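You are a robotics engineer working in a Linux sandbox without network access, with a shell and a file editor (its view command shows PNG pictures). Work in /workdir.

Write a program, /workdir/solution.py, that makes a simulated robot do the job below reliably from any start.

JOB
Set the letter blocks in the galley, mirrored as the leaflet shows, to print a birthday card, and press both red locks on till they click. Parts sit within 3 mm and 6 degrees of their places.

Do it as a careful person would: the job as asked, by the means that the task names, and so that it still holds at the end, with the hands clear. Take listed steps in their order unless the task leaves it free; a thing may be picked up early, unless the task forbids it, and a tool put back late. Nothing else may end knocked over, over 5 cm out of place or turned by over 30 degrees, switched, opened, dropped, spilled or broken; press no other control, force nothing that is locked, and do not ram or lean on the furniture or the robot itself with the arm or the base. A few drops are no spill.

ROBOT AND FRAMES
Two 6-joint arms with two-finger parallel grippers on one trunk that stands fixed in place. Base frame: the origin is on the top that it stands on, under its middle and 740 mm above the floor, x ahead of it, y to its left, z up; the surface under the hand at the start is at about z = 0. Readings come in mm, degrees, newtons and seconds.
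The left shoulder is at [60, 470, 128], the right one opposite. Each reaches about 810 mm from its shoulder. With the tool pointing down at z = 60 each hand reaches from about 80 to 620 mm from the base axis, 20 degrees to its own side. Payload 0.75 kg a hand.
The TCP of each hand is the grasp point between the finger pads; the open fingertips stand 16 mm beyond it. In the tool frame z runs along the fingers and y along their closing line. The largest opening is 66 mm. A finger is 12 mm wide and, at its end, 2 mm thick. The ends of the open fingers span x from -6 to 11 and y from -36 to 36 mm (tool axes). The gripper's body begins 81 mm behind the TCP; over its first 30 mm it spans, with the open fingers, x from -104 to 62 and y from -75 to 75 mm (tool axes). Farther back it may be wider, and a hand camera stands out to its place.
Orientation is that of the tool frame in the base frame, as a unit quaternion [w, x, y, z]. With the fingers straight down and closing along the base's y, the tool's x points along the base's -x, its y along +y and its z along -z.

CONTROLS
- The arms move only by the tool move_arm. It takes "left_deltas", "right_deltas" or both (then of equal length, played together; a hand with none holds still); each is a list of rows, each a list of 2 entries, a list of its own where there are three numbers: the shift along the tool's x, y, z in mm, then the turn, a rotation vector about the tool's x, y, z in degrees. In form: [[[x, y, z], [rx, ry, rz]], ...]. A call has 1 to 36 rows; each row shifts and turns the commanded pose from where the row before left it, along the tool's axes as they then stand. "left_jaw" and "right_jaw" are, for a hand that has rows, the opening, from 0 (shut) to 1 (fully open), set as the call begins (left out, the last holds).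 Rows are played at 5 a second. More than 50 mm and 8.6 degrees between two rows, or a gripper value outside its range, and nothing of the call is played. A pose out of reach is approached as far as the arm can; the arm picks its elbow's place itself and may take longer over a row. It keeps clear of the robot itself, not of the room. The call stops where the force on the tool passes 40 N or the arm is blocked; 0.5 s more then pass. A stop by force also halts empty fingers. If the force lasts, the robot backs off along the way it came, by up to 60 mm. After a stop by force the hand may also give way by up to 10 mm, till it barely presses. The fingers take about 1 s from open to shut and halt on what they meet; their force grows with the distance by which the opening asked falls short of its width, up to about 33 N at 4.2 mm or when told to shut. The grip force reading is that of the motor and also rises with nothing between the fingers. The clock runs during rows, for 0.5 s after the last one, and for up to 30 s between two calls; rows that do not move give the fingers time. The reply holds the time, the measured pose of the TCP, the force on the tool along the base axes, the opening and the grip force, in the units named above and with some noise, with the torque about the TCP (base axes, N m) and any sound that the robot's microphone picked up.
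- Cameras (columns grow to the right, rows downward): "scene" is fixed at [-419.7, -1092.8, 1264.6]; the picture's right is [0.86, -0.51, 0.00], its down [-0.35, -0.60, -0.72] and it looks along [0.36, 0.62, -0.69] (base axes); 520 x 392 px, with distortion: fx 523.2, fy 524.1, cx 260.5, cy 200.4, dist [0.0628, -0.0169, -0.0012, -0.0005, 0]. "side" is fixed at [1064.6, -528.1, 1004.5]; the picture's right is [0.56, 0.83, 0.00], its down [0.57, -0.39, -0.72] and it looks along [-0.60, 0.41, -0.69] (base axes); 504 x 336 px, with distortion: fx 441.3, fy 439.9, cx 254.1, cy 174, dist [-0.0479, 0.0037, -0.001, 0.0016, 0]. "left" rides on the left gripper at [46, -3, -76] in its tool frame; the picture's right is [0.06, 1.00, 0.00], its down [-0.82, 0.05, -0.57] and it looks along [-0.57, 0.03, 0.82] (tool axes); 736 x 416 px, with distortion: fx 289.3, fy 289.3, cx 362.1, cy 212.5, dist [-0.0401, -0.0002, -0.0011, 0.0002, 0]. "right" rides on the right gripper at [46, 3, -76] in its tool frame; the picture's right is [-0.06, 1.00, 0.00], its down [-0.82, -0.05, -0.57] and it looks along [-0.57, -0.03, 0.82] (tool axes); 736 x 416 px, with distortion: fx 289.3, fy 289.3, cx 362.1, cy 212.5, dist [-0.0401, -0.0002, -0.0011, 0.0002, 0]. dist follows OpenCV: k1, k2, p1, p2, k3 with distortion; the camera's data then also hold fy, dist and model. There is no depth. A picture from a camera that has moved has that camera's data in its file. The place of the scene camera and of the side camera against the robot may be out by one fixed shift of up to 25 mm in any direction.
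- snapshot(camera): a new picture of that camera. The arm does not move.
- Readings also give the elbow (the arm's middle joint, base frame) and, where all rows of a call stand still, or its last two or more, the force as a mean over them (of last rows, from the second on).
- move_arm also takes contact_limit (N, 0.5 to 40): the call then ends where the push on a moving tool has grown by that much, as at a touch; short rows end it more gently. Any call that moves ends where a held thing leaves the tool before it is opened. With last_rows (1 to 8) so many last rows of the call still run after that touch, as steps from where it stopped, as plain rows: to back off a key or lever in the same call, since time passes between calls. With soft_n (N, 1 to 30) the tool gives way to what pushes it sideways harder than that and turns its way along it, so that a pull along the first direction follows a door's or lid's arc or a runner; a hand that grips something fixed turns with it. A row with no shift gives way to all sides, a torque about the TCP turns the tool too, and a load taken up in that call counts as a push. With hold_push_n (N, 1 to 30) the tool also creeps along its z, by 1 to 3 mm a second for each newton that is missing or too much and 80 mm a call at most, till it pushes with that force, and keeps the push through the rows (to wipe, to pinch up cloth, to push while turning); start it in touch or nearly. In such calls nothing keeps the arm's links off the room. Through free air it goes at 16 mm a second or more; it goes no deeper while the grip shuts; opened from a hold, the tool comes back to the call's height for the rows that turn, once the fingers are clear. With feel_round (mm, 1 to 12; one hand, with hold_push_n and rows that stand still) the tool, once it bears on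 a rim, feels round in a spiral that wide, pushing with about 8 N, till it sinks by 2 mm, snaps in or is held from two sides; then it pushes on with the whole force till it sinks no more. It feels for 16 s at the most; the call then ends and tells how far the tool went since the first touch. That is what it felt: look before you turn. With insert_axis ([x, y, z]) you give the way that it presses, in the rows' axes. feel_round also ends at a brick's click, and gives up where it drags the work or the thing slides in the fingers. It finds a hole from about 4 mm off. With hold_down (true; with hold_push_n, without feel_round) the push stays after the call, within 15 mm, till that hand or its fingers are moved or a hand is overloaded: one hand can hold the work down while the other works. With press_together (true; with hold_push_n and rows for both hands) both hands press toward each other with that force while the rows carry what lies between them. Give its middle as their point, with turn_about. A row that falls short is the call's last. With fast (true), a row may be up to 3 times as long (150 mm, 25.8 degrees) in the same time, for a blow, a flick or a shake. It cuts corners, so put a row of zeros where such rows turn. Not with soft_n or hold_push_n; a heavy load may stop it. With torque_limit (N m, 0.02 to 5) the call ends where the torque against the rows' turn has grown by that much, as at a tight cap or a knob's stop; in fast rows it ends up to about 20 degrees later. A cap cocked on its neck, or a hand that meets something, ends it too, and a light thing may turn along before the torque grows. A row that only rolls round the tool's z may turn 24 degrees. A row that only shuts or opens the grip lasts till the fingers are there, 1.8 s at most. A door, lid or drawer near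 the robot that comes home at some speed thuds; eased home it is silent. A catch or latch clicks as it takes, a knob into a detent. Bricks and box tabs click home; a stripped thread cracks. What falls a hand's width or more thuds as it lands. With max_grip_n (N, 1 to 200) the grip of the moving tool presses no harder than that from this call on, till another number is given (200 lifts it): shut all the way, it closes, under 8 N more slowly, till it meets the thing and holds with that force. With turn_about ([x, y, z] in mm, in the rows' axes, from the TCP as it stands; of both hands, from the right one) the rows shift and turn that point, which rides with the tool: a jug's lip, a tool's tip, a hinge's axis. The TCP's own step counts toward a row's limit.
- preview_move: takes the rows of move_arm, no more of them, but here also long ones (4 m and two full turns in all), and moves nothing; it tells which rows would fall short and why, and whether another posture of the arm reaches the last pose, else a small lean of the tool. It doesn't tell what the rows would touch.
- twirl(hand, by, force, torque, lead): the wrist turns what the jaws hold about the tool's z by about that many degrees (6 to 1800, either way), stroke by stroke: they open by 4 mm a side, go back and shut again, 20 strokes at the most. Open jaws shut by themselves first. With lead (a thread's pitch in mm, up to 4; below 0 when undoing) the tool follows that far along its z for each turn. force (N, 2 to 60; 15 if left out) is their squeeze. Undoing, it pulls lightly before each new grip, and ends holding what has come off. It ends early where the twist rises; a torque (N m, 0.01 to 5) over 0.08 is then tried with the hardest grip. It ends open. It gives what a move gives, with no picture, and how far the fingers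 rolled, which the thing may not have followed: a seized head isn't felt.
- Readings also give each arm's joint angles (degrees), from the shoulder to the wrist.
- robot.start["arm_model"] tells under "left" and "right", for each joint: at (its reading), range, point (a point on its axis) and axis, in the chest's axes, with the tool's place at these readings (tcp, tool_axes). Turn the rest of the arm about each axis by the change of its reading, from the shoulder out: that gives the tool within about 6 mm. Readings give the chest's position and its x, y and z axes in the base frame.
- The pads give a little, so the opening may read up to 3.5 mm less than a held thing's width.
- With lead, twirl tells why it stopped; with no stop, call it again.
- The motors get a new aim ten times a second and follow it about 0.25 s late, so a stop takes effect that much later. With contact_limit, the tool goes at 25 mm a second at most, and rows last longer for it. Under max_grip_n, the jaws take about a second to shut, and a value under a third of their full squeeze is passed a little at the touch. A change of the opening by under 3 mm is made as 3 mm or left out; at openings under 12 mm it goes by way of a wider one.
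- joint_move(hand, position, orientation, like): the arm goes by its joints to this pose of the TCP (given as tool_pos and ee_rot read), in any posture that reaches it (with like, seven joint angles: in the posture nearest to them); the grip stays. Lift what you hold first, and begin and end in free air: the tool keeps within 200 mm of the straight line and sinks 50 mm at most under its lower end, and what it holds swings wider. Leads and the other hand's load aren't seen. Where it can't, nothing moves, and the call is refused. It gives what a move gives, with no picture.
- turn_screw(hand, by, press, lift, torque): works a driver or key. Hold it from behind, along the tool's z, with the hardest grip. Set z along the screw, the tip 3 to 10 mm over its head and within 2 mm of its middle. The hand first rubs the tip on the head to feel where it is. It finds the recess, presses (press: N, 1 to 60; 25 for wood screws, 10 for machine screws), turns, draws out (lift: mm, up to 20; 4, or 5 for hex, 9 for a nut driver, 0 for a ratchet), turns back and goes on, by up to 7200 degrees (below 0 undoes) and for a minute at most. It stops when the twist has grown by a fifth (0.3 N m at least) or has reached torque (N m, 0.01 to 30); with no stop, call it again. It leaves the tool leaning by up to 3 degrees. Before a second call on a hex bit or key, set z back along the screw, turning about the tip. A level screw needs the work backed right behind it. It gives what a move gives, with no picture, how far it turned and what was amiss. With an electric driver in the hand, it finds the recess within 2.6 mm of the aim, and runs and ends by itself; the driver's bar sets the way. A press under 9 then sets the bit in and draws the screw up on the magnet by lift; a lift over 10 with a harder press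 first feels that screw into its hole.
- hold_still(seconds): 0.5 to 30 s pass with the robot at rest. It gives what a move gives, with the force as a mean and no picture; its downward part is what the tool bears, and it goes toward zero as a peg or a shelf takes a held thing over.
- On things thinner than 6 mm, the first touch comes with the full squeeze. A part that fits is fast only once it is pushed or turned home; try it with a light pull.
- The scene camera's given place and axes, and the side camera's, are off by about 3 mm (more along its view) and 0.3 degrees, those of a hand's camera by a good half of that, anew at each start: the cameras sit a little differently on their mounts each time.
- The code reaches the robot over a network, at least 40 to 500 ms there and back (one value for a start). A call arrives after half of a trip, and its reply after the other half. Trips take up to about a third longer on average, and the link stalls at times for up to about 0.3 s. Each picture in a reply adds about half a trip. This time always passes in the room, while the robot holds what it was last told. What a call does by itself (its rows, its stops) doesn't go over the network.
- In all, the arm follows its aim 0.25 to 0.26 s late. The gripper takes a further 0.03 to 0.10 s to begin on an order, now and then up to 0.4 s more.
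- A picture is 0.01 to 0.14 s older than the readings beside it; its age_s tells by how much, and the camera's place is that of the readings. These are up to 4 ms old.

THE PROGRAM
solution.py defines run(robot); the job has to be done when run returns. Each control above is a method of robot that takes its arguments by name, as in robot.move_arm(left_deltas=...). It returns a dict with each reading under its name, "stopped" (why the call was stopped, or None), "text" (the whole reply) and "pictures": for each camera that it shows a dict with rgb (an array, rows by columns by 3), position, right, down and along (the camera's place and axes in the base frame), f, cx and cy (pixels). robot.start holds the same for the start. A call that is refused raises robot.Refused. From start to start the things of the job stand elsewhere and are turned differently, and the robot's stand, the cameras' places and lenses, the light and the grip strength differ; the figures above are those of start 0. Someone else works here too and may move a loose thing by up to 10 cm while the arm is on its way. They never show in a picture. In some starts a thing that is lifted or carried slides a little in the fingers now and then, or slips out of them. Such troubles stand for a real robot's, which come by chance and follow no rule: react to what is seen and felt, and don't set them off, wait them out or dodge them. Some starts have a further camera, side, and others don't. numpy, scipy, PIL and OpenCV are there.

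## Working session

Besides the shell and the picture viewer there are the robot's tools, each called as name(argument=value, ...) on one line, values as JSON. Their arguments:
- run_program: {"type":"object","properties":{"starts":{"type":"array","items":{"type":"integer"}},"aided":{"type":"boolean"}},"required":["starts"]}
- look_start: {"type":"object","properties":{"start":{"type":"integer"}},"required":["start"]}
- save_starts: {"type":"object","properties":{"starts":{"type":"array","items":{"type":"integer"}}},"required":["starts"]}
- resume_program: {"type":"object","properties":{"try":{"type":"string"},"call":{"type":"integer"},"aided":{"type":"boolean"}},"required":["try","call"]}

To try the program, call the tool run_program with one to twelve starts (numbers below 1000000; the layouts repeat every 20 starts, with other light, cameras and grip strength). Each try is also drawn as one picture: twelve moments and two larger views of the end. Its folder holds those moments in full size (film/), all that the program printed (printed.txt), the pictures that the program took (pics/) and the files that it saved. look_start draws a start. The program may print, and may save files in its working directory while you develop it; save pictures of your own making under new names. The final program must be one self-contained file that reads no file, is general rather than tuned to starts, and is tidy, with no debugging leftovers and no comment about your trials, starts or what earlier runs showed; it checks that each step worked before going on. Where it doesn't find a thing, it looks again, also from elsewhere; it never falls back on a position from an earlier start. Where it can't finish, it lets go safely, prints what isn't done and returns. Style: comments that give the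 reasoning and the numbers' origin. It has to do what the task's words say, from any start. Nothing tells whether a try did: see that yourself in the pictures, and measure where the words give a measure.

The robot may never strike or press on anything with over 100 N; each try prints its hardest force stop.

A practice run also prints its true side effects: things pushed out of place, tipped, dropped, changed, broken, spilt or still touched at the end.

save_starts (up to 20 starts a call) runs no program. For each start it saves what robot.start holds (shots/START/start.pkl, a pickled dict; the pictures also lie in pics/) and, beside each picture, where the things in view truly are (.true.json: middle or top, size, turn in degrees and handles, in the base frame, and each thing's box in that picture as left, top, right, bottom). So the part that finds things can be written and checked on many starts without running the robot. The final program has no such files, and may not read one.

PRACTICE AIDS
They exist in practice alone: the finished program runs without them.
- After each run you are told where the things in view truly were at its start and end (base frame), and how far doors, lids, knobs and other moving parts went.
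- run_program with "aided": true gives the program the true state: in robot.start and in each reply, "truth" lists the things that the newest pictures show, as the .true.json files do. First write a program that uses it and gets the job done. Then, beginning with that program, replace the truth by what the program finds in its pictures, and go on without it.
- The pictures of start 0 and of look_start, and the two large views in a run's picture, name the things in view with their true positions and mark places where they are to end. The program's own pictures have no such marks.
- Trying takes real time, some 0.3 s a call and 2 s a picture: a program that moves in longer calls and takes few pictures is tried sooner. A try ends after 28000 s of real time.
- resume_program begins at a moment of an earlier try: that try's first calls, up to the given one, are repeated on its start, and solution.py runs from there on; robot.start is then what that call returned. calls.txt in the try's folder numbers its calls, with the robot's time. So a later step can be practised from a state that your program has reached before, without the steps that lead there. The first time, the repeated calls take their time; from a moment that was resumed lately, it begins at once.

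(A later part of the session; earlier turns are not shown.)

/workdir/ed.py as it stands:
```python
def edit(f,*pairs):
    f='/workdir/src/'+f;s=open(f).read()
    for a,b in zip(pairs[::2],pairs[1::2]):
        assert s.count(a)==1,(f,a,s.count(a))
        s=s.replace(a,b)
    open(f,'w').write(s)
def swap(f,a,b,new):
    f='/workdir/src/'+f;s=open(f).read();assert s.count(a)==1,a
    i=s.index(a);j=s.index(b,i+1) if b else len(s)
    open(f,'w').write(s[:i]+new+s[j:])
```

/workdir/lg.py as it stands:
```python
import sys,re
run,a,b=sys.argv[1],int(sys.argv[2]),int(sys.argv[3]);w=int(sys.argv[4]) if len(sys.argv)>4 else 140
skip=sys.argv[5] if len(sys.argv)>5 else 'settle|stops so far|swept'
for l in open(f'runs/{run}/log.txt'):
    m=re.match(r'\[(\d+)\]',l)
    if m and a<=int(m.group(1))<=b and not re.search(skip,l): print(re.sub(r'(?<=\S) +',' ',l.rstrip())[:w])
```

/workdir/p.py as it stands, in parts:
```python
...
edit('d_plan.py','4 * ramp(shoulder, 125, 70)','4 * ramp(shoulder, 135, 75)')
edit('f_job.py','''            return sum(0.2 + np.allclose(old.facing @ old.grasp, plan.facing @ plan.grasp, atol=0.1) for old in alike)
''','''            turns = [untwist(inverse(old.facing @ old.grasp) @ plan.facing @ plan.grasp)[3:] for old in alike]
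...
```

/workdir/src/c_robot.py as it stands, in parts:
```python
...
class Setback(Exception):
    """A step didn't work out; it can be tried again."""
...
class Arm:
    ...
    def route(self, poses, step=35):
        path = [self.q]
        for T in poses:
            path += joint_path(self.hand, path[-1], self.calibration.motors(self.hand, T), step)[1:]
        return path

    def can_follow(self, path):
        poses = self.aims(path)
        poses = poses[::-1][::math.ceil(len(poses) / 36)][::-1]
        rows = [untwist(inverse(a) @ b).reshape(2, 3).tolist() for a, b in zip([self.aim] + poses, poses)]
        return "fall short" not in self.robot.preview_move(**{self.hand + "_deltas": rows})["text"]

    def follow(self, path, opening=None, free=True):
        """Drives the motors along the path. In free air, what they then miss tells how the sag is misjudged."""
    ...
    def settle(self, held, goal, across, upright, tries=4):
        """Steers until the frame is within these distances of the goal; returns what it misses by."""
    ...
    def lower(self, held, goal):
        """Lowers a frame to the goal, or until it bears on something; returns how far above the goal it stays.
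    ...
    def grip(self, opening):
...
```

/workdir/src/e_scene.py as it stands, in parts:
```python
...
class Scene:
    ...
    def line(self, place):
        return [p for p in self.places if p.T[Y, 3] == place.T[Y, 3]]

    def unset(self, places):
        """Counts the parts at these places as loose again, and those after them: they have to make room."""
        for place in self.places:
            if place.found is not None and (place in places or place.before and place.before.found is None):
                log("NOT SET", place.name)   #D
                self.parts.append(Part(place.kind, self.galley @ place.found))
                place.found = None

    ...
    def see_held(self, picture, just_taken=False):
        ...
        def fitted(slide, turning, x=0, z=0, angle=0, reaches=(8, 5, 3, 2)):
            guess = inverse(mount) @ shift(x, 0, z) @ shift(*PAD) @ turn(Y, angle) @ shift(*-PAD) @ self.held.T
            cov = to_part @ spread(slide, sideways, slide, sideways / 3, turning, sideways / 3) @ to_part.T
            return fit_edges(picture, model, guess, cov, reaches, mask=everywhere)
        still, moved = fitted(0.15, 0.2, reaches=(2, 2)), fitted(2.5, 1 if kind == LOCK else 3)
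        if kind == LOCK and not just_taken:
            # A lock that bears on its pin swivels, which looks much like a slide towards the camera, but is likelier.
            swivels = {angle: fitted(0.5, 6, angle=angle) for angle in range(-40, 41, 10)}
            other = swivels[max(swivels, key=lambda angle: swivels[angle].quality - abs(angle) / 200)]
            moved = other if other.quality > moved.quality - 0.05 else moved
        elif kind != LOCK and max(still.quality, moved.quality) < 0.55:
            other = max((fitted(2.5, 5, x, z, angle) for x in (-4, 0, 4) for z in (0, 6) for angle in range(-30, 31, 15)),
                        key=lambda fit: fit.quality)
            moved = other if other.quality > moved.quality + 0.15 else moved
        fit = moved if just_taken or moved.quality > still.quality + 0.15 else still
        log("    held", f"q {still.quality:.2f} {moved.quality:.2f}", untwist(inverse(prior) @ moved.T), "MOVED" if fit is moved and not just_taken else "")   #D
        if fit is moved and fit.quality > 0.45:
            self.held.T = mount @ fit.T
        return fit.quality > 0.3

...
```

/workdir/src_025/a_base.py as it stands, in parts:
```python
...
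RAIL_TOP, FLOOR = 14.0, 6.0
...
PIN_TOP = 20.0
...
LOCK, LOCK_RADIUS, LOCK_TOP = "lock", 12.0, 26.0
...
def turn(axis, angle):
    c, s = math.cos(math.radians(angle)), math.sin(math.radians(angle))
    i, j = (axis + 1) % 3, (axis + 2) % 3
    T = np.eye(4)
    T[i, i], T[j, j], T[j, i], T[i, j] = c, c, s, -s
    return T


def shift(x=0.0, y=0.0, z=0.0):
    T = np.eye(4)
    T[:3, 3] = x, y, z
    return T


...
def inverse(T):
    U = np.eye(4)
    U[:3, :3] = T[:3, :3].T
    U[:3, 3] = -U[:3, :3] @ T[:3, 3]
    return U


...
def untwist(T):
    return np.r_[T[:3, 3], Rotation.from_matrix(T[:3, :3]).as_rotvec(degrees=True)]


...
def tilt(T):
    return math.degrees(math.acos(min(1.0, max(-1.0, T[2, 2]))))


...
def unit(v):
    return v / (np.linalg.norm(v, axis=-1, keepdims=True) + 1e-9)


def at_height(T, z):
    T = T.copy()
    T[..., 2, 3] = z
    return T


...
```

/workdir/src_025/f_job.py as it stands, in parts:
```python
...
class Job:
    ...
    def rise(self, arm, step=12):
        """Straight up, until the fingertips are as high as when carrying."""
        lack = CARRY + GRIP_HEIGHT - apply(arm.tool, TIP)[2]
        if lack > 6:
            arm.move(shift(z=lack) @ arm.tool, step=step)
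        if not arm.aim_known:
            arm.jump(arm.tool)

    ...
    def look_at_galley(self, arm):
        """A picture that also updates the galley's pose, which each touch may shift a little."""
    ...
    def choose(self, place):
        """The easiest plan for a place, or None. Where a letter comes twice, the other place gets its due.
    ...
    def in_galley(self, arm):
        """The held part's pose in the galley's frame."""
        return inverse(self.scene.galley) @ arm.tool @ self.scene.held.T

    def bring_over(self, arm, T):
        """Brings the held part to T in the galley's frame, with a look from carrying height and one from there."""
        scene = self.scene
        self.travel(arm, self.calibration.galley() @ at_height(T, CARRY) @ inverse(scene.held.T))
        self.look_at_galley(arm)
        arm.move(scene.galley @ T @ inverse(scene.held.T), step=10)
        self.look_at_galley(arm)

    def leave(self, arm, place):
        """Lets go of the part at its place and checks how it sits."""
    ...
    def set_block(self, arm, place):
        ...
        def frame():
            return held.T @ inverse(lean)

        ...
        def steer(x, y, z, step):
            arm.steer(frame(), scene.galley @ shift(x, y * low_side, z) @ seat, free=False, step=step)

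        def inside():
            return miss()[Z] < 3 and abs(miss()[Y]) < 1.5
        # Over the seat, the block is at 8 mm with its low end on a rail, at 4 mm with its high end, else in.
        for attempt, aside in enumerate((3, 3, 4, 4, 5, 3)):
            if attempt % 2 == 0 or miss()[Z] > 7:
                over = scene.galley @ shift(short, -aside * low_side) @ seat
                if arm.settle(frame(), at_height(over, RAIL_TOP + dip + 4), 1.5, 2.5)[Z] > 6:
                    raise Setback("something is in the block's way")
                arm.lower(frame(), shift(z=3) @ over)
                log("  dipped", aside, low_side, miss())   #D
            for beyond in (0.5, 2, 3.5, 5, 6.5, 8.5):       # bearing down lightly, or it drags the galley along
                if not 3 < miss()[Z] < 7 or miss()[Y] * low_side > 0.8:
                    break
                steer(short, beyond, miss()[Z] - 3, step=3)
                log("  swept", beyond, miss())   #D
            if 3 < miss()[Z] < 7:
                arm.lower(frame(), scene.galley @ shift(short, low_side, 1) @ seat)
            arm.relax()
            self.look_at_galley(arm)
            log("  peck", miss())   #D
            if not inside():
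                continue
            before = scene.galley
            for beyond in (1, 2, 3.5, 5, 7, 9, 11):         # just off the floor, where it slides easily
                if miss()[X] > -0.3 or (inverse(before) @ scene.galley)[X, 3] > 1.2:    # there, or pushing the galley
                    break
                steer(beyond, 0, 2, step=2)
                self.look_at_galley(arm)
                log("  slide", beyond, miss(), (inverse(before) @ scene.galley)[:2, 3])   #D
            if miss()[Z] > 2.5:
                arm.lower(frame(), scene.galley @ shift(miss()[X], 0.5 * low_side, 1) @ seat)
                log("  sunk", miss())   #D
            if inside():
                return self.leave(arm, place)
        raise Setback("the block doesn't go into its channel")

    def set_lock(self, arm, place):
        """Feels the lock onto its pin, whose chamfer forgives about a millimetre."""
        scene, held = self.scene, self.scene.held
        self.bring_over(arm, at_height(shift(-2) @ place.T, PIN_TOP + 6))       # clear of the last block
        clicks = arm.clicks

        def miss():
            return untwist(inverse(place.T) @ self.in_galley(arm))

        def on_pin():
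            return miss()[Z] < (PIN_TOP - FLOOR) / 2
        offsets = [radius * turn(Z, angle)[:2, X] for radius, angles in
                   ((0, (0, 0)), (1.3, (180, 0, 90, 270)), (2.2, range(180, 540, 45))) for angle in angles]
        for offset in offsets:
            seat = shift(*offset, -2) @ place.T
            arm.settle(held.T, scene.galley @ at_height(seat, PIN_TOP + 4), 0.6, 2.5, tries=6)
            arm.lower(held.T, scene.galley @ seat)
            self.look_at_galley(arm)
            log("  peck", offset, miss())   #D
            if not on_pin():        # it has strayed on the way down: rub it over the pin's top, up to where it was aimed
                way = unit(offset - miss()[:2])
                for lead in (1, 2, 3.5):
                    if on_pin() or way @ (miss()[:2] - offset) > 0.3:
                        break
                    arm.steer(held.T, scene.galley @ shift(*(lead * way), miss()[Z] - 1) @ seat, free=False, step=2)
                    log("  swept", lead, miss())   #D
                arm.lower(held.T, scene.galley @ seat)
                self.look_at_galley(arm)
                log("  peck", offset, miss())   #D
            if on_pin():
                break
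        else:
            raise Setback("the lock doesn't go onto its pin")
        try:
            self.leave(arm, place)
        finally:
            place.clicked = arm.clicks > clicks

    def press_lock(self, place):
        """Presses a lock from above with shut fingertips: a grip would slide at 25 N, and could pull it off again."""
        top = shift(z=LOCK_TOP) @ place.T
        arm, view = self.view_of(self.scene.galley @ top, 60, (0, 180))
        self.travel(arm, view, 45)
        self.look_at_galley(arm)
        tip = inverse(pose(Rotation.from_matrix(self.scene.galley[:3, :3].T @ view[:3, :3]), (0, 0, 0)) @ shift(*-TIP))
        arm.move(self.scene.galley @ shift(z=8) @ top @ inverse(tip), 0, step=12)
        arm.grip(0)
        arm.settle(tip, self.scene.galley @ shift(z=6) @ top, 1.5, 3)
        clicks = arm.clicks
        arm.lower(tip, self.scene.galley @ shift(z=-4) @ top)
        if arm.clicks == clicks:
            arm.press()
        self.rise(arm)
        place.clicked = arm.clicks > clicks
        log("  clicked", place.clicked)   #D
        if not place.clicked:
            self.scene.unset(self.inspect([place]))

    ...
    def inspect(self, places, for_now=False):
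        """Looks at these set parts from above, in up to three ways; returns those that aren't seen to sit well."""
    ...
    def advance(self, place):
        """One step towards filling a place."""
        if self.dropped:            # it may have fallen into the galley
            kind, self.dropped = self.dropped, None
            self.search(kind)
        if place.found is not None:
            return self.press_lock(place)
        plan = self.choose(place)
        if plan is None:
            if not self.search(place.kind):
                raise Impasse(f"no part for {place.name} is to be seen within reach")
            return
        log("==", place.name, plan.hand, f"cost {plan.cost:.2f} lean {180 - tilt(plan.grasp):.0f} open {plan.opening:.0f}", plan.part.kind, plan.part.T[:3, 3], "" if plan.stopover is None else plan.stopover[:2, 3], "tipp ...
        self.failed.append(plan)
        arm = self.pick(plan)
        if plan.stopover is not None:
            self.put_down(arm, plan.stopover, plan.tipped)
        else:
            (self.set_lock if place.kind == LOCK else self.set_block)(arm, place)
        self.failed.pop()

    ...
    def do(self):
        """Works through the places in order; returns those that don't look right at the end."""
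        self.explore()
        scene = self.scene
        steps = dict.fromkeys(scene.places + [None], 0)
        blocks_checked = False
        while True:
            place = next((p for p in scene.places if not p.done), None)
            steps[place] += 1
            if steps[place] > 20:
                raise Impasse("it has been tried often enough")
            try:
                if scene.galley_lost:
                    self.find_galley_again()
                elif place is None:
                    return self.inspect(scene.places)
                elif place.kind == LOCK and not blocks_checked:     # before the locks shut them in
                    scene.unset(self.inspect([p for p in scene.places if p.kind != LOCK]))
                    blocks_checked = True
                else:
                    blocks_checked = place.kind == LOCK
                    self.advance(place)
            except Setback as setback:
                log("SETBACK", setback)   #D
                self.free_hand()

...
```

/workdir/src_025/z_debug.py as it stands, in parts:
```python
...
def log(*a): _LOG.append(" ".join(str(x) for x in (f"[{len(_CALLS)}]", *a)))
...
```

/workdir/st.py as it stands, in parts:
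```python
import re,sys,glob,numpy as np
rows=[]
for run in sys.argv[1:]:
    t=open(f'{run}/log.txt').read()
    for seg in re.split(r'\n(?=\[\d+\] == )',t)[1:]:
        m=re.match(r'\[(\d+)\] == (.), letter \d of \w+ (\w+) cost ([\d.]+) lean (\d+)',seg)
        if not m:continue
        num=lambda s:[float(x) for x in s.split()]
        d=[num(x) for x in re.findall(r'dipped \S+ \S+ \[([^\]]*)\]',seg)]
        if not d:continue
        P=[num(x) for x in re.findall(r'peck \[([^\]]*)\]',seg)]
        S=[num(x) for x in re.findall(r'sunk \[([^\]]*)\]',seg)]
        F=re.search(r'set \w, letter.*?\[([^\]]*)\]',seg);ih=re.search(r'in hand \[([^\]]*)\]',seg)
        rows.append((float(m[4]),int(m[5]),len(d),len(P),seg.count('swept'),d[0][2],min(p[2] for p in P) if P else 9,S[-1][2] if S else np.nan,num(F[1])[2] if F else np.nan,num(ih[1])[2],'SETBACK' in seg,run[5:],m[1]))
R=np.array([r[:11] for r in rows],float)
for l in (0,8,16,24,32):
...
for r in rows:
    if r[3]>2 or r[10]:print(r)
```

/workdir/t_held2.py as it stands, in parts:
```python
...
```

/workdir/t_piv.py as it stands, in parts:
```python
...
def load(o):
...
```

```bash
cd /workdir && sed -i 's|abs(angle) / 200|abs(angle) / 500|' src/e_scene.py && sed 's/still.quality + 0.15 else still/still.quality + 0.09 else still/' -i src/e_scene.py && python3 t_held2.py lock; sed 's/still.quality + 0.09 else still/still.quality + 0.15 else still/' -i src/e_scene.py; python3 lg.py 025_start122 415 440 260 | grep -E "==|TEXT|SETB"; python3 lg.py 025_start132 280 290 260 | grep -E "==|TEXT|SETB"; sed -n 25,211p src/d_plan.py
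```

```text
100 767 held q 0.49 0.51   was  pad [ 0.  0. -0.] angle 0
101 812 held q 0.54 0.68  MOVED   pad [-0.2  -0.07 -0.  ] angle -1
107 597 held q 0.62 0.72  MOVED   pad [-0.9   0.05  0.61] angle 4
107 647 held q 0.51 0.58   was  pad [ 0.  0. -0.] angle 0
125 599 held q 0.49 0.62  MOVED   pad [-0.58  0.22 -0.29] angle 2
125 613 held q 0.46 0.45   was  pad [-0.58  0.22 -0.29] angle 2
130 689 held q 0.54 0.67  MOVED   pad [-0.19 -0.06  0.45] angle -3
130 700 held q 0.76 0.76   was  pad [-0.19 -0.06  0.45] angle -3
132 558 held q 0.52 0.54   was  pad [ 0. -0. -0.] angle 0
135 576 held q 0.51 0.48   was  pad [-0. -0.  0.] angle 0
136 563 held q 0.46 0.58  MOVED   pad [ 1.12 -0.05 -2.41] angle -1
137 553 held q 0.21 0.69  MOVED was  pad [1.95 0.18 0.83] angle -8
137 560 held q 0.04 0.57  MOVED was  pad [1.46 0.3  1.84] angle -41
137 626 held q 0.48 0.59  MOVED   pad [-0.45  0.03  0.25] angle 2
137 632 held q 0.27 0.53  MOVED was  pad [-0.96 -0.18  0.34] angle 8
137 641 held q 0.47 0.50   was  pad [-0.96 -0.18  0.34] angle 8
139 564 held q 0.34 0.59  MOVED was  pad [-0.24 -0.04 -0.34] angle 5
139 625 held q 0.48 0.61  MOVED was  pad [-0.23 -0.07 -0.37] angle 10
139 678 held q 0.42 0.57  MOVED was  pad [-0.26 -0.   -0.73] angle 15
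139 726 held q 0.34 0.68  MOVED was  pad [ 0.02 -0.09 -0.13] angle 4
139 776 held q 0.41 0.62  MOVED was  pad [ 0.07 -0.03 -0.31] angle 8
139 835 held q 0.53 0.58   was  pad [ 0.07 -0.03 -0.31] angle 8
[420] == D, letter 6 of BIRTHDAY right cost 1.08 lean 0 open 48 D [ 196.49 -365.78 5.67]
[423] SETBACK the arm can't get down there
[423] == D, letter 6 of BIRTHDAY right cost 1.09 lean 8 open 48 D [ 196.49 -365.78 5.67]
[426] SETBACK the arm can't get down there
[426] == D, letter 6 of BIRTHDAY right cost 1.20 lean 0 open 48 D [ 196.49 -365.78 5.67]
[429] SETBACK the arm can't get down there
[429] == D, letter 6 of BIRTHDAY right cost 1.08 lean 0 open 48 D [ 196.49 -365.78 5.67]
[432] SETBACK the arm can't get down there
[432] == D, letter 6 of BIRTHDAY right cost 1.33 lean 16 open 48 D [ 196.49 -365.78 5.67]
[282] == I, letter 2 of BIRTHDAY right cost 1.34 lean 8 open 48 I [ 151.22 -350.98 -1.78]
[285] SETBACK the arm can't get down there
[285] == I, letter 2 of BIRTHDAY right cost 1.36 lean 16 open 48 I [ 151.22 -350.98 -1.78]

@dataclass(eq=False)
class Place:
    kind: str
    name: str
    T: np.ndarray           # in the galley's frame
    before: "Place"         # its neighbour on the stop's side, or None
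    last: bool = False      # whether the lock comes next
    found: np.ndarray = None        # where its part was last seen, once that is set
    clicked: bool = False

    @property
    def done(self):
        return self.found is not None and (self.kind != LOCK or self.clicked)

    def suits(self, T, for_now=False):
        """Whether a part seen at T sits well: the job allows 3 mm and 6 degrees, and a lock needs its 1.2 mm gap.

        For now a block may be short of its place, if another comes after it and pushes it up."""
        miss = untwist(inverse(self.T) @ T)
        if self.kind == LOCK:
            return np.hypot(*miss[:2]) < 3 and miss[Z] < 6
        if for_now and not self.last and -6 < miss[X] < 0:
            miss[X] = 0
        return (np.hypot(*miss[:2]) < 2.4 and miss[Z] < 3 and np.linalg.norm(miss[3:]) < 5
                and not (self.last and miss[X] < -1))


@dataclass
class Plan:
    cost: float
    hand: str
    part: Part
    facing: np.ndarray      # which of the part's look-alike poses is meant, in its frame
    grasp: np.ndarray       # the tool in the frame of that pose's footing
    opening: float
    stopover: np.ndarray = None     # where to put the part down, if it can't go straight to its place
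    tipped: bool = False            # whether it is turned onto another face there


def list_places():
    """All places in the leaflet's order: the two words, then the locks."""
    blocks, locks = [], []
    for word, y, x, pin in LINES:
        before = None
        for n, letter in enumerate(word):
            before = Place(letter, f"{letter}, letter {n + 1} of {word}", shift(x - WIDTH[letter] / 2, y, FLOOR), before,
                           n == len(word) - 1)
            blocks.append(before)
            x -= WIDTH[letter] + LETTER_GAP
        locks.append(Place(LOCK, f"the lock of {word}", shift(pin, y, FLOOR), before))
    return blocks + locks


def look_alikes(part):
    if not upright(part.T):
        return [np.eye(4)]
    return [turn(Z, a) for a in (range(0, 360, 30) if part.kind == LOCK else (0, 180) if part.kind in SYMMETRIC else (0,))]


def grasp_pose(part, spin, lean):
    """The tool in the frame of a part's footing. Unspun, it holds a block by its ends, with the fingers over the rails.

    Leaning about the closing line keeps the part upright. The I is narrower than a finger and is held
    off-centre, away from its neighbour. A lying part is held at its middle, or as low as the fingertips can go."""
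    tool = turn(Z, spin) @ turn(Y, lean) @ DOWN
    if not upright(part.T):
        return shift(z=max(footing(part.kind, part.T)[1][Z] / 2, 9.5)) @ tool @ shift(*-PAD)
    return shift(-2.0 if part.kind == "I" and spin % 180 == 0 else 0, 0, GRIP_HEIGHT) @ tool @ shift(*-TIP)


def tipped_foot(kind, foot):
    """In a part's frame: the level frame under it once it is tipped from this footing towards the next."""
    return inverse(lowest_at(kind, turn(Y, -TIPPING) @ inverse(foot), 0))


def slant(hand, place, galley):
    """A part's lean on its way in. A block's low end is towards the shoulder, as a sinking arm strays outwards."""
    towards = np.sign(apply(inverse(galley @ place.T), SHOULDERS[hand])[Y])
    return turn(X, 0 if place.kind == LOCK else -towards * SLANT)


def ramp(value, easy, limit):
    """0 where a value is easy, rising to 1 at its limit, and infinite beyond."""
    t = np.maximum((value - easy) / (limit - easy), 0)
    return np.where(t > 1, np.inf, t * t)


def finger_room(tool, opening, parts):
    """The fingers' least distance from these parts on their way straight down to the tool pose."""
    points = apply(tool, np.vstack([(FINGER + (0, opening / 2, 0)) * (1, side, 1) for side in (1, -1)]))
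    room = 50.0
    for part in parts:
        if apart(part.T, tool) < 90:
            box = apply(part.T, corners(part.kind))
            low = points[points[:, 2] < box[:, 2].max() + 1]
            hull = cv2.convexHull(np.float32(box[:, :2]))
            room = min([room] + [-cv2.pointPolygonTest(hull, (float(x), float(y)), True) for x, y, _ in low])
    return room


class Planner:
    SPINS, LEANS = (0, 180, 90, 270), (0, 8, -8, 16, -16, 24, -24, 32, -32)
    STOPOVER_COST = 2.0

    def __init__(self, scene):
        self.scene, self.calibration = scene, scene.calibration

    def clearances(self, tools):
        """The gripper's distance from the leaflet, from the mast at the origin and from the nearer shoulder's axis."""
        points = np.einsum("...ij,nj->...ni", tools[..., :3, :3], GRIPPER) + tools[..., None, :3, 3]
        x, y = points[..., X], points[..., Y]
        return (self.scene.leaflet.clearance(points), np.hypot(x, y).min(-1),
                np.hypot(x - SHOULDERS["left"][0], abs(y) - SHOULDERS["left"][1]).min(-1))

    def keeps_clear(self, tools):
        """Whether a path stays 15 mm off the leaflet, or at least as far off as its ends are."""
        leaflet = self.clearances(tools)[0]
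        return leaflet.min() >= min(15, leaflet[0] - 1, leaflet[-1] - 1)

    def strain(self, hand, tools):
        """How awkward tool poses are for an arm; infinite where it can't take them."""
        first = Calibration.FIRST[hand]
        true = joints(hand, tools)
        q = true - self.calibration.x[first:first + 6]
        leaflet, mast, shoulder = self.clearances(tools)
        return (2 * ramp(np.minimum(q, true)[..., 2], 55, 22)       # a straight elbow makes the tool wander
                + ramp(q[..., 4], 105, 122) + ramp(q[..., 4], 40, 20) + ramp(abs(q[..., 3]), 50, 80)
                + ramp(abs(q[..., 5]), 150, 168) + ramp(q[..., 2], 140, 160)
                + 2 * ramp(leaflet, 25, 6) + ramp(mast, 70, 45) + 4 * ramp(shoulder, 135, 75))

    def visit(self, hand, poses, grasps):
        """The strain of having a part at each pose, and over it, with each grasp."""
        poses, grasps = np.array(poses)[:, None], np.array(grasps)
        return np.maximum(self.strain(hand, poses @ grasps), self.strain(hand, at_height(poses, CARRY) @ grasps))

    def open_spots(self, others):
        """Poses on the bare table that are clear of the galley and of the other parts as they stand now."""
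        to_galley = inverse(self.calibration.galley())
        return [shift(x, y) @ turn(Z, angle) for x, y in self.scene.free_spots
                if off_galley(apply(to_galley, (x, y, 0))) > 30 and all(apart(shift(x, y), p.T) > 60 for p in others)
                for angle in range(0, 360, 30)]

    def plans(self, part, place, others, neighbours):
        """The ways to bring a part nearer to its place, or with no place out of the way; the easiest first."""
        kind, standing = part.kind, upright(part.T)
        foot, extent = footing(kind, part.T)
        ways = [(spin, lean) for spin in self.SPINS[:2 if kind == LOCK else 4] for lean in self.LEANS]
        ways += [way for way in TIPPING_WAYS if not standing and way not in ways]
        grasps = [grasp_pose(part, spin, lean) for spin, lean in ways]
        leaning = np.array([(lean / 32) ** 2 for _, lean in ways])
        picks = []
        for hand in SHOULDERS:
            strain = self.visit(hand, [part.T @ f @ foot for f in look_alikes(part)], grasps)
            for i, k in zip(*np.nonzero(np.isfinite(strain))):
                facing, width = look_alikes(part)[i], extent[X if ways[k][0] % 180 else Y]
                tool = part.T @ facing @ foot @ grasps[k]
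                # 7 mm a side forgives any miss; 4 mm gets between close neighbours.
                crowding, opening = min((cost + 3 * ramp(finger_room(tool, width + 2 * gap, others), 4, -3), width + 2 * gap)
                                        for gap, cost in ((7, 0), (4, 0.3)))
                picks.append((k, Plan(0.6 * strain[i, k] + crowding, hand, part, facing, grasps[k], opening)))
        spots, plans = self.open_spots(others), []
        ending = {hand: np.zeros(len(ways)) for hand in SHOULDERS}      # the cost of the last leg with each grasp
        if standing and place:
            galley = self.calibration.galley()
            target = galley @ place.T
            snug = [np.inf if spin % 180 else 0.15 * max(0, 2 - finger_room(target @ g, extent[Y] + 4, neighbours))
                    for (spin, _), g in zip(ways, grasps)]
            # A stretched or leaning arm moves too coarsely for the channel, so here awkwardness counts threefold.
            ending = {hand: 3 * (self.visit(hand, [target @ slant(hand, place, galley)], grasps)[0] + leaning) + snug
                      for hand in SHOULDERS}
            plans = [replace(p, cost=p.cost + ending[p.hand][k]) for k, p in picks]
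        elif not standing and spots:
            there = {hand: self.visit(hand, spots, [inverse(tipped_foot(kind, foot)) @ foot @ g for g in grasps])
                     + [0 if way in TIPPING_WAYS else np.inf for way in ways] for hand in SHOULDERS}
            ending = {hand: there[hand].min(0) for hand in SHOULDERS}
            plans = [replace(p, cost=p.cost + ending[p.hand][k], stopover=spots[there[p.hand][:, k].argmin()], tipped=True)
                     for k, p in picks]
        if spots and min([p.cost for p in plans] + [np.inf]) > self.STOPOVER_COST:
            # By way of the bare table, to be taken again the other way round or by the other hand.
            there = {hand: 0.6 * self.visit(hand, spots, grasps) for hand in SHOULDERS}
            onward = np.min([(there[hand] + ending[hand]).min(1) for hand in SHOULDERS], 0)
            for k, p in picks:
                rest = there[p.hand][:, k] + onward
                plans.append(replace(p, cost=p.cost + 0.5 * leaning[k] + rest.min() + self.STOPOVER_COST,
                                     stopover=spots[rest.argmin()]))
        return sorted((p for p in plans if np.isfinite(p.cost)), key=lambda p: p.cost)
```

```bash
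cd /workdir && python3 - <<'EOF'
import pickle,glob
import numpy as np
for run in sorted(glob.glob('runs/02[45]*')):
    try:start,calls=pickle.load(open(f'{run}/log.pkl','rb'))[:2]
    except Exception: continue
    for i,c in enumerate(calls):
        if c[0]=='preview_move' and 'fall short' in c[2]['text']:
            h='left' if 'left_deltas' in c[1] else 'right'
            print(run[-3:],i+1,h,len(c[1][h+'_deltas']),c[2].get(h+'_tool_pos'),c[2].get(h+'_joint angles'),c[2]['text'][:330].replace('\n',' | '))
EOF
```

```text
122 423 right 4 None None right hand would fall short: row 3, 4 (row 3: the arm would meet the robot's body; short by 11.0 mm and 0.0 degrees; no clear posture reaches the last pose from here; it does with the tool turned by [-14.0, 6.0, 0.0] degrees about the base axes)
122 426 right 4 None None right hand would fall short: row 4 (row 4: the arm would meet the robot's body; short by 16.0 mm and 0.0 degrees; no clear posture reaches the last pose from here; it does with the tool turned by [-5.0, 14.0, -3.0] degrees about the base axes)
122 429 right 4 None None right hand would fall short: row 3, 4 (row 3: the arm would meet the robot's body; short by 11.0 mm and 0.0 degrees; no clear posture reaches the last pose from here; it does with the tool turned by [-5.0, 14.0, -1.0] degrees about the base axes)
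122 432 right 4 None None right hand would fall short: row 3, 4 (row 3: the arm would meet the robot's body; short by 10.0 mm and 0.0 degrees; no clear posture reaches the last pose from here; it does with the tool turned by [-14.0, 6.0, 0.0] degrees about the base axes)
132 285 right 4 None None right hand would fall short: row 4 (row 4: the arm would meet the robot's body; short by 13.0 mm and 0.0 degrees; no clear posture reaches the last pose from here; it does with the tool turned by [-11.0, -10.0, 2.0] degrees about the base axes)
```

```bash
cd /workdir && python3 - <<'EOF'
from ed import *
swap('f_job.py','    def set_lock(self, arm, place):','    def press_lock(self, place):','''    def set_lock(self, arm, place):
        """Feels the lock onto its pin, whose chamfer forgives about a millimetre."""
        scene, held = self.scene, self.scene.held
        self.bring_over(arm, at_height(shift(-2) @ place.T, PIN_TOP + 6))       # clear of the last block
        clicks, as_taken = arm.clicks, held.T

        def miss():
            return untwist(inverse(place.T) @ self.in_galley(arm))

        def on_pin():
            return miss()[Z] < (PIN_TOP - FLOOR) / 2

        def sink(seat):
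            arm.lower(held.T, scene.galley @ seat)
            self.look_at_galley(arm)
            log("  peck", offset, miss())   #D
            if not on_pin() and tilt(inverse(as_taken) @ held.T) > 6:       # it would only swivel further
                raise Setback("the lock has swivelled in the fingers")
        offsets = [radius * turn(Z, angle)[:2, X] for radius, angles in
                   ((0, (0, 0)), (1.3, (180, 0, 90, 270)), (2.2, range(180, 540, 45))) for angle in angles]
        for offset in offsets:
            seat = shift(*offset, -2) @ place.T
            arm.settle(held.T, scene.galley @ at_height(seat, PIN_TOP + 4), 0.6, 2.5, tries=6)
            sink(seat)
            if not on_pin():        # it has strayed on the way down: rub it over the pin's top, up to where it was aimed
                way = unit(offset - miss()[:2])
                for lead in (1, 2, 3.5):
                    if on_pin() or way @ (miss()[:2] - offset) > 0.3:
                        break
                    arm.steer(held.T, scene.galley @ shift(*(lead * way), miss()[Z] - 1) @ seat, free=False, step=2)
                    log("  swept", lead, miss())   #D
                sink(seat)
            if on_pin():
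                break
        else:
            raise Setback("the lock doesn't go onto its pin")
        try:
            self.leave(arm, place)
        finally:
            place.clicked = arm.clicks > clicks

''')
edit('f_job.py','''            return self.press_lock(place)
        plan = self.choose(place)
''','''            return self.press_lock(place)
        if place.kind == LOCK:      # the last chance to put a block right
            amiss = self.inspect([p for p in self.scene.places if p.kind != LOCK and not self.scene.line(p)[-1].done])
            if amiss:
                return self.scene.unset(amiss)
        plan = self.choose(place)
''','''        blocks_checked = False
        while''','''        while''','''                elif place.kind == LOCK and not blocks_checked:     # before the locks shut them in
                    scene.unset(self.inspect([p for p in scene.places if p.kind != LOCK]))
                    blocks_checked = True
                else:
                    blocks_checked = place.kind == LOCK
                    self.advance(place)
''','''                else:
                    self.advance(place)
''')
EOF
python3 build.py; python3 lg.py 025_start130 225 266 130 'settle|swept|held'; echo; python3 lg.py 024_start106 325 350 130 'settle|swept'; echo; python3 lg.py 024_start107 310 335 130 'settle|swept'
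```

```text
2071 lines
[226] galley left doubt 0.9 q 1.00 n 262 ends 36/36 True [ 0.6 -0.04 0.2 -0.08 -0.08 0.18]
[228] galley left doubt 0.8 q 1.00 n 195 ends 0/0 True [ 0.01 -0.04 0.31 -0.07 -0.04 0.05]
[233] dipped 3 -1.0 [-5.91 4.81 4.63 -0.1 -0.51 0.14]
[239] galley left doubt 1.0 q 1.00 n 159 ends 0/0 True [-0.01 -0.23 0.39 -0.05 -0.05 0.02]
[239] peck [-2.43 0.7 1.39 0.69 0.64 -0.56]
[241] galley left doubt 1.2 q 1.00 n 160 ends 0/0 True [-0. 0.29 0.24 -0.04 -0.04 -0.01]
[241] slide 1 [-1.91 0.47 1.4 0.93 0.2 0.02] [-0.02 0.36]
[243] galley left doubt 1.3 q 1.00 n 160 ends 0/0 True [-0. 0.15 0.27 -0.03 -0.03 0. ]
[243] slide 2 [-0.93 0.54 1.35 0.95 -0.22 -0.24] [-0.03 0.47]
[245] galley left doubt 1.5 q 1.00 n 168 ends 0/0 True [-0. -0.22 0.34 -0.06 -0.03 0.02]
[245] slide 3.5 [-0.27 1.36 4.1 0.6 0.49 0.01] [-0.04 0.25]
[247] sunk [-2.14 0.4 0.65 0.34 1.08 0.07]
[251] galley left doubt 1.6 q 1.00 n 333 ends 54/54 True [ 0.45 -0.11 0.1 -0.07 -0.02 -0.01]
[251] set Y, letter 5 of HAPPY q 1.00 seen 1.00 [-2.87 0.18 0.72 0.38 -0.12 0.28]
[256] galley right doubt 1.0 q 1.00 n 346 ends 71/71 True [-0.44 -0.45 -0.11 0.09 0.08 -0.16]
[256] set Y, letter 5 of HAPPY q 1.00 seen 1.00 [-3.47 0.26 0.28 0.38 -0.04 0.16]
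[260] galley right doubt 0.8 q 1.00 n 449 ends 76/76 True [-0.09 0.2 0.15 -0.13 0.03 -0.05]
[260] set Y, letter 5 of HAPPY q 1.00 seen 1.00 [-2.67 0.03 0.59 0.41 0.04 0.43]
[263] galley right doubt 0.9 q 0.96 n 451 ends 21/21 True [ 0.05 -0.5 -0.31 -0.1 -0.07 0.06]
[263] set Y, letter 5 of HAPPY q 1.00 seen 1.00 [-3.47 -0.33 0.52 0.18 0.33 0.24]
[263] NOT SET Y, letter 5 of HAPPY
[263] == Y, letter 5 of HAPPY right cost 0.00 lean 0 open 48 Y [353.48 -49.03 6.19]

[330] part R [-1.11 1.77 1.58 -0.17 0.19 0.11] z 6.4 score 1.67
[332] part R [-0.14 0.34 0.45 0.05 0.37 0.08] z 6.8 score 1.59
[335] gripped 32.8 34.0
[337] held q 0.73 0.72 [ 0.43 0.65 -0.62 0.02 -0. -0.04]
[337] in hand [ 1.01 0.65 1.55 0.02 -0.33 -0.04]
[340] held q 0.51 0.52 [-0.19 -0.05 0.58 -0. -0.35 0.01]
[340] galley left doubt 0.9 q 0.75 n 158 ends 45/63 True [ 0.15 1.57 -0.06 -0.01 0.08 0.29]
[342] held q 0.29 0.29 [-0.16 -0.05 0.8 0. -0.77 0. ]
[342] SETBACK the part has slipped
[346] held q 0.74 0.74 [-0.29 -0.06 0.31 0.01 0.22 -0.01]

[310] held q 0.97 0.96 [ 0.9 -0.01 0.89 0. -0.83 -0. ]
[310] galley right doubt 0.7 q 0.99 n 361 ends 41/42 True [ 0.28 0.05 0.03 -0.05 -0.04 0. ]
[310] slide 1 [-0.14 0.23 2.48 -0.43 -1.11 0.14] [0.26 0.01]
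[314] galley right doubt 0.8 q 1.00 n 424 ends 49/49 True [ 0.38 -0.41 -0.01 0.03 -0.03 -0.01]
[314] set I, letter 2 of BIRTHDAY q 0.88 seen 1.00 [-0.38 -0.41 0.27 -0.21 0.15 0.42]
[314] set B, letter 1 of BIRTHDAY q 0.96 seen 1.00 [ 0.02 -0.25 0.61 -0.06 0.07 -0.38]
[314] == R, letter 3 of BIRTHDAY left cost 1.03 lean 16 open 48 R [311.48 302.63 2.29]
[320] part R [-0.81 0.16 2.33 0.2 -0.3 -0.53] z 4.6 score 1.72
[322] part R [ 0.23 0.33 -0.73 0.22 -0.34 -0.01] z 3.9 score 1.67
[325] gripped 33.0 34.0
[327] held q 0.81 0.82 [ 0.17 -0.24 -0.21 0.04 -0.45 0.03]
[327] in hand [-0.99 -0.24 1.74 0.04 -0.04 0.03]
[330] held q 0.76 0.77 [ 0.2 -0.03 0.36 -0. -0.63 -0.01]
[330] galley left doubt 0.9 q 0.98 n 323 ends 38/40 True [-0.67 -0.7 0.3 -0.01 -0.03 -0.27]
[332] held q 0.82 0.83 [ 0.36 -0.05 1. -0. -0.72 -0. ]
[332] galley left doubt 0.7 q 0.89 n 257 ends 8/21 False [-0.42 -0.16 0.29 0.04 -0.04 -0.04]
[332] galley left doubt 8.0 q 0.90 n 257 ends 9/21 False [-0.44 -0.15 0.28 0.05 -0.04 -0.05]
[332] SETBACK the galley isn't where it was
```

```bash
cd /workdir && python3 lg.py 024_start100 505 640 120 'settle|held|galley|part |gripped|in hand'; echo; python3 lg.py 024_start101 440 575 120 'settle|held|galley|part |gripped|in hand' | head -50; python3 st.py runs/024_start10[014679] runs/025*
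```

```text
[505] swept 0.5 [-4.13 0.66 2.37 -1. -0.23 0.05]
[507] peck [-2.65 -0.02 2.01 -1.4 -0.62 -0.09]
[509] slide 1 [-1.26 0.15 1.93 -0.01 0.22 -0.02] [-0.13 -0.2 ]
[511] slide 2 [ 1.43 0.04 2.15 -0.1 -0.42 -0.33] [-0.03 -0.18]
[515] set A, letter 7 of BIRTHDAY q 0.97 seen 1.00 [ 0.59 -0.21 0.09 -0.53 -0.44 -0.34]
[515] set D, letter 6 of BIRTHDAY q 0.87 seen 1.00 [ 1.05 -0.13 0.63 -0.32 -1.32 -1.26]
[515] == Y, letter 8 of BIRTHDAY left cost 0.86 lean 16 open 48 Y [401.08 265.92 2.4 ]
[536] dipped 3 -1.0 [-5.92 4.4 8.07 -0.25 -0.4 0.07]
[539] peck [-6.42 4.27 8.03 -0.3 -0.29 0.09]
[547] dipped 3 -1.0 [-5.49 4.3 7.59 0.39 0.32 -0.01]
[550] peck [-5.53 3.65 7.86 0.26 0.3 0.03]
[556] dipped 4 -1.0 [-5.96 5.32 7.44 0.67 0.51 -0.18]
[559] peck [-6.22 4.83 7.79 0.54 0.4 -0.08]
[565] dipped 4 -1.0 [-5.71 5.29 7.44 0.74 0.08 -0.18]
[568] peck [-5.14 4.42 7.83 0.54 -0.09 -0.16]
[575] dipped 5 -1.0 [-5.68 6. 7.77 0.87 -0.01 -0.31]
[578] peck [-5.32 4.96 7.72 0.67 -0.15 -0.24]
[589] dipped 3 -1.0 [-5.6 4.58 7.64 0.7 -0.07 -0.02]
[592] peck [-5.3 3.6 7.54 0.38 -0.25 0.04]
[592] SETBACK the block doesn't go into its channel
[612] == Y, letter 8 of BIRTHDAY right cost 0.73 lean 8 open 48 Y [397.37 13.55 0. ]
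[636] dipped 3 1.0 [-3.92 -4.63 4.25 0. -0.56 0.11]
[637] swept 0.5 [-3.87 -2.12 3.98 -0.64 -0.09 -0.09]
[638] swept 2 [-3.33 -0.14 3.19 -0.15 -0.24 -0.05]
[639] swept 3.5 [-3.44 -0.11 2.94 -0.05 -0.01 -0.32]

[442] dipped 3 -1.0 [-3.53 4.56 4.39 -0.47 -0.58 -0.03]
[443] swept 0.5 [-3.91 0.33 2.01 0.28 0.03 0.13]
[445] peck [-3.8 0.26 1.83 0.31 0.03 0.02]
[447] slide 1 [ 0.9 0.28 1.32 0.3 -1.15 -0.27] [0.17 0.22]
[451] set T, letter 4 of BIRTHDAY q 1.00 seen 1.00 [ 0.45 -0.34 0.56 0.16 -0.02 0.21]
[451] set R, letter 3 of BIRTHDAY q 1.00 seen 1.00 [ 0.86 -0.54 0.34 -0.58 -0.43 0.03]
[451] == H, letter 5 of BIRTHDAY left cost 0.80 lean 8 open 48 H [301.74 159.2 5.95]
[474] dipped 3 -1.0 [-3.99 4.89 4.44 -0.67 -0.49 0.05]
[475] swept 0.5 [-3.89 2.31 4.06 0.29 -0. 0.07]
[476] swept 2 [-3.79 0.03 2.41 -0.76 -0.02 -0.07]
[478] peck [-3.78 1.61 4.6 -0.42 -0.06 -0.11]
[479] swept 0.5 [-3.97 -0.15 2.94 -0.96 -0.02 0.2 ]
[481] peck [-3.58 -0.2 4.02 -1.01 -0.1 0.19]
[488] dipped 4 -1.0 [-4.5 6.92 5.88 0.39 0.1 0.07]
[489] swept 0.5 [-4.63 1.25 3.83 0.6 0.07 -0.12]
[490] swept 2 [-2.71 -0.59 3.35 0.24 -0.48 0.1 ]
[491] swept 3.5 [-3.34 -0.59 4.82 0.01 -0.21 -0.19]
[492] swept 5 [-3.37 -0.66 5.33 -0.08 -0.21 0.05]
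[493] swept 6.5 [-4.6 -0.41 5.03 0.96 0.15 -0.04]
[494] swept 8.5 [-4.2 -1.35 6.39 0.48 0.33 -0.44]
[501] peck [-4.16 3.07 4.49 1.24 0.11 0.05]
[502] swept 0.5 [-4.01 0.62 4.48 0.74 0.08 -0.23]
[503] swept 2 [-3.36 -0.44 4.57 0.41 -0.13 0.02]
[504] swept 3.5 [-4.1 -0.7 5.28 0.29 -0.12 -0.08]
[505] swept 5 [-3.57 -0.94 7.02 -0.05 -0.08 -0.03]
[507] peck [-3.31 1.16 8.61 0.36 -0.18 -0.07]
[510] dipped 5 -1.0 [-3.63 7.89 10.28 1.96 -0.17 -0.22]
[513] peck [-3.1 8.8 10.74 2.15 -0.34 -0.23]
[520] dipped 3 -1.0 [-4.54 6.7 4.64 0.39 -0.51 0.08]
[521] swept 0.5 [-5.27 3.45 4.33 0.55 0.05 0.08]
[522] swept 2 [-3.08 0.33 5.98 -0.44 -0.55 -0.21]
[523] swept 3.5 [-3.78 -0.09 4.2 0.41 -0.05 -0.17]
[524] swept 5 [-4.32 -0.49 5.64 0.32 0.07 -0.03]
[525] swept 6.5 [-3.99 -0.53 6.89 0.09 0.22 -0.22]
[526] swept 8.5 [-4.54 -1.29 7.94 1.37 0.32 -0.01]
[528] peck [-4.4 -0.24 8.75 1.52 0.18 -0.01]
[528] SETBACK the block doesn't go into its channel
[547] == H, letter 5 of BIRTHDAY right cost 0.00 lean 0 open 48 H [149.39 9.33 0. ]
[571] dipped 3 1.0 [-5.01 -4.54 5.18 -0.01 -0.87 -0.24]
[572] swept 0.5 [-5.13 -2.06 4.66 -0.52 0.1 0.05]
[573] swept 2 [-4. -0.18 3.42 -0.08 -0.16 0.06]
[574] swept 3.5 [-4. -0.22 3.31 0.03 -0.16 0.06]
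[575] swept 5 [-3.29 -0.97 2.3 -0.96 0.38 0.26]
lean 0 177 cost dips pecks sweeps dz pz sunk set inhand fail [0.03 1.01 1.11 2.75 4.66 1.97 0.46 0.75 0.92 0.  ]
lean 8 44 cost dips pecks sweeps dz pz sunk set inhand fail [0.46 1.07 1.25 3.23 4.84 1.66 1.02 0.74 1.03 0.02]
lean 16 15 cost dips pecks sweeps dz pz sunk set inhand fail [1.22 1.33 1.4  2.6  5.21 2.18 0.59 0.84 0.71 0.07]
lean 24 1 cost dips pecks sweeps dz pz sunk set inhand fail [ 1.92  1.    1.    2.    4.28  0.46  0.47  1.18 -0.13  0.  ]
lean 32 0 cost dips pecks sweeps dz pz sunk set inhand fail [nan nan nan nan nan nan nan nan nan nan]
(0.86, 16, 6, 6, 0, 8.07, 7.54, nan, nan, 1.3, True, '024_start100', '515')
(0.8, 8, 4, 6, 19, 4.44, 4.02, nan, nan, -0.09, True, '024_start101', '451')
(0.0, 0, 3, 5, 14, 4.55, 2.29, 1.3, 0.3, 0.16, False, '025_start130', '297')/workdir/st.py:17: RuntimeWarning: Mean of empty slice
  k=R[:,1]==l;print('lean',l,k.sum(),'cost dips pecks sweeps dz pz sunk set inhand fail',np.nanmean(R[k],0)[[0,2,3,4,5,6,7,8,9,10]].round(2))
```

```bash
cd /workdir && python3 - <<'EOF'
from ed import *
edit('f_job.py','''            before = scene.galley
            for beyond in (1, 2, 3.5, 5, 7, 9, 11):         # just off the floor, where it slides easily
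                if miss()[X] > -0.3 or (inverse(before) @ scene.galley)[X, 3] > 1.2:    # there, or pushing the galley
                    break
                steer(beyond, 0, 2, step=2)
                self.look_at_galley(arm)
                log("  slide", beyond, miss(), (inverse(before) @ scene.galley)[:2, 3])   #D
            if miss()[Z] > 2.5:
                arm.lower(frame(), scene.galley @ shift(miss()[X], 0.5 * low_side, 1) @ seat)
                log("  sunk", miss())   #D
            if inside():
''','''            push_up()
            if inside() and miss()[X] < -1:         # it has strayed back while sinking
                push_up()
            if inside():
''','''            return miss()[Z] < 3 and abs(miss()[Y]) < 1.5
''','''            return miss()[Z] < 3 and abs(miss()[Y]) < 1.5

        def push_up():
            for beyond in (1, 2, 3.5, 5, 7, 9, 11):         # just off the floor, where it slides easily
                if miss()[X] > -0.3 or (inverse(before) @ scene.galley)[X, 3] > 1.2:    # there, or pushing the galley
                    break
                steer(beyond, 0, 2, step=2)
                self.look_at_galley(arm)
                log("  slide", beyond, miss(), (inverse(before) @ scene.galley)[:2, 3])   #D
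            if miss()[Z] > 2.5:
                arm.lower(frame(), scene.galley @ shift(miss()[X], 0.5 * low_side, 1) @ seat)
                log("  sunk", miss())   #D
''','''            if not inside():
                continue
            push_up()
''','''            if not inside():
                continue
            before = scene.galley
            push_up()
''')
EOF
cat > z_fault.py <<'EOF'

# fault injection, practice only
_travel = Job.travel
_F = dict(n=0)
def _faulty(self, arm, goal, opening=None):
    held = self.scene.held
    if held is not None and _F.get('last') is not held:
        _F['last'] = held
        if 'rng' not in _F:
            _F['rng'] = rng = np.random.default_rng(int(abs(sum(arm.robot.start['left_tool_pos']) * 10)))
            _F['at'] = set(rng.choice(np.arange(1, 14), 2, replace=False)); _F['lock'] = False
        rng = _F['rng']; _F['n'] += 1
        if (held.kind != LOCK and _F['n'] in _F['at']) or (held.kind == LOCK and not _F['lock']):
            _F['lock'] |= held.kind == LOCK
            self.rise(arm)
            path = arm.route([goal]); share = min(1, rng.uniform(0.1, 1.25))
            part = path[:max(2, round(share * len(path)))]
            if arm.can_follow(part):
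                arm.follow(part)
                log("FAULT drop", held.kind, f"{share:.2f}", (arm.tool @ held.T)[:3, 3])
                arm.grip(arm.opening + 8); arm.grip(0)
    return _travel(self, arm, goal, opening)
Job.travel = _faulty
EOF
cp z_fault.py src/z_fault.py; python3 build.py; rm src/z_fault.py; sed -n '/def set_block/,/def set_lock/p' src/f_job.py | grep -v '#D' | sed -n 22,75p
```

```text
2099 lines
        def inside():
            return miss()[Z] < 3 and abs(miss()[Y]) < 1.5

        def push_up():
            for beyond in (1, 2, 3.5, 5, 7, 9, 11):         # just off the floor, where it slides easily
                if miss()[X] > -0.3 or (inverse(before) @ scene.galley)[X, 3] > 1.2:    # there, or pushing the galley
                    break
                steer(beyond, 0, 2, step=2)
                self.look_at_galley(arm)
            if miss()[Z] > 2.5:
                arm.lower(frame(), scene.galley @ shift(miss()[X], 0.5 * low_side, 1) @ seat)
        # Over the seat, the block is at 8 mm with its low end on a rail, at 4 mm with its high end, else in.
        for attempt, aside in enumerate((3, 3, 4, 4, 5, 3)):
            if attempt % 2 == 0 or miss()[Z] > 7:
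                over = scene.galley @ shift(short, -aside * low_side) @ seat
                if arm.settle(frame(), at_height(over, RAIL_TOP + dip + 4), 1.5, 2.5)[Z] > 6:
                    raise Setback("something is in the block's way")
                arm.lower(frame(), shift(z=3) @ over)
            for beyond in (0.5, 2, 3.5, 5, 6.5, 8.5):       # bearing down lightly, or it drags the galley along
                if not 3 < miss()[Z] < 7 or miss()[Y] * low_side > 0.8:
                    break
                steer(short, beyond, miss()[Z] - 3, step=3)
            if 3 < miss()[Z] < 7:
                arm.lower(frame(), scene.galley @ shift(short, low_side, 1) @ seat)
            arm.relax()
            self.look_at_galley(arm)
            if not inside():
                continue
            before = scene.galley
            push_up()
            if inside() and miss()[X] < -1:         # it has strayed back while sinking
                push_up()
            if inside():
                return self.leave(arm, place)
        raise Setback("the block doesn't go into its channel")

    def set_lock(self, arm, place):
```

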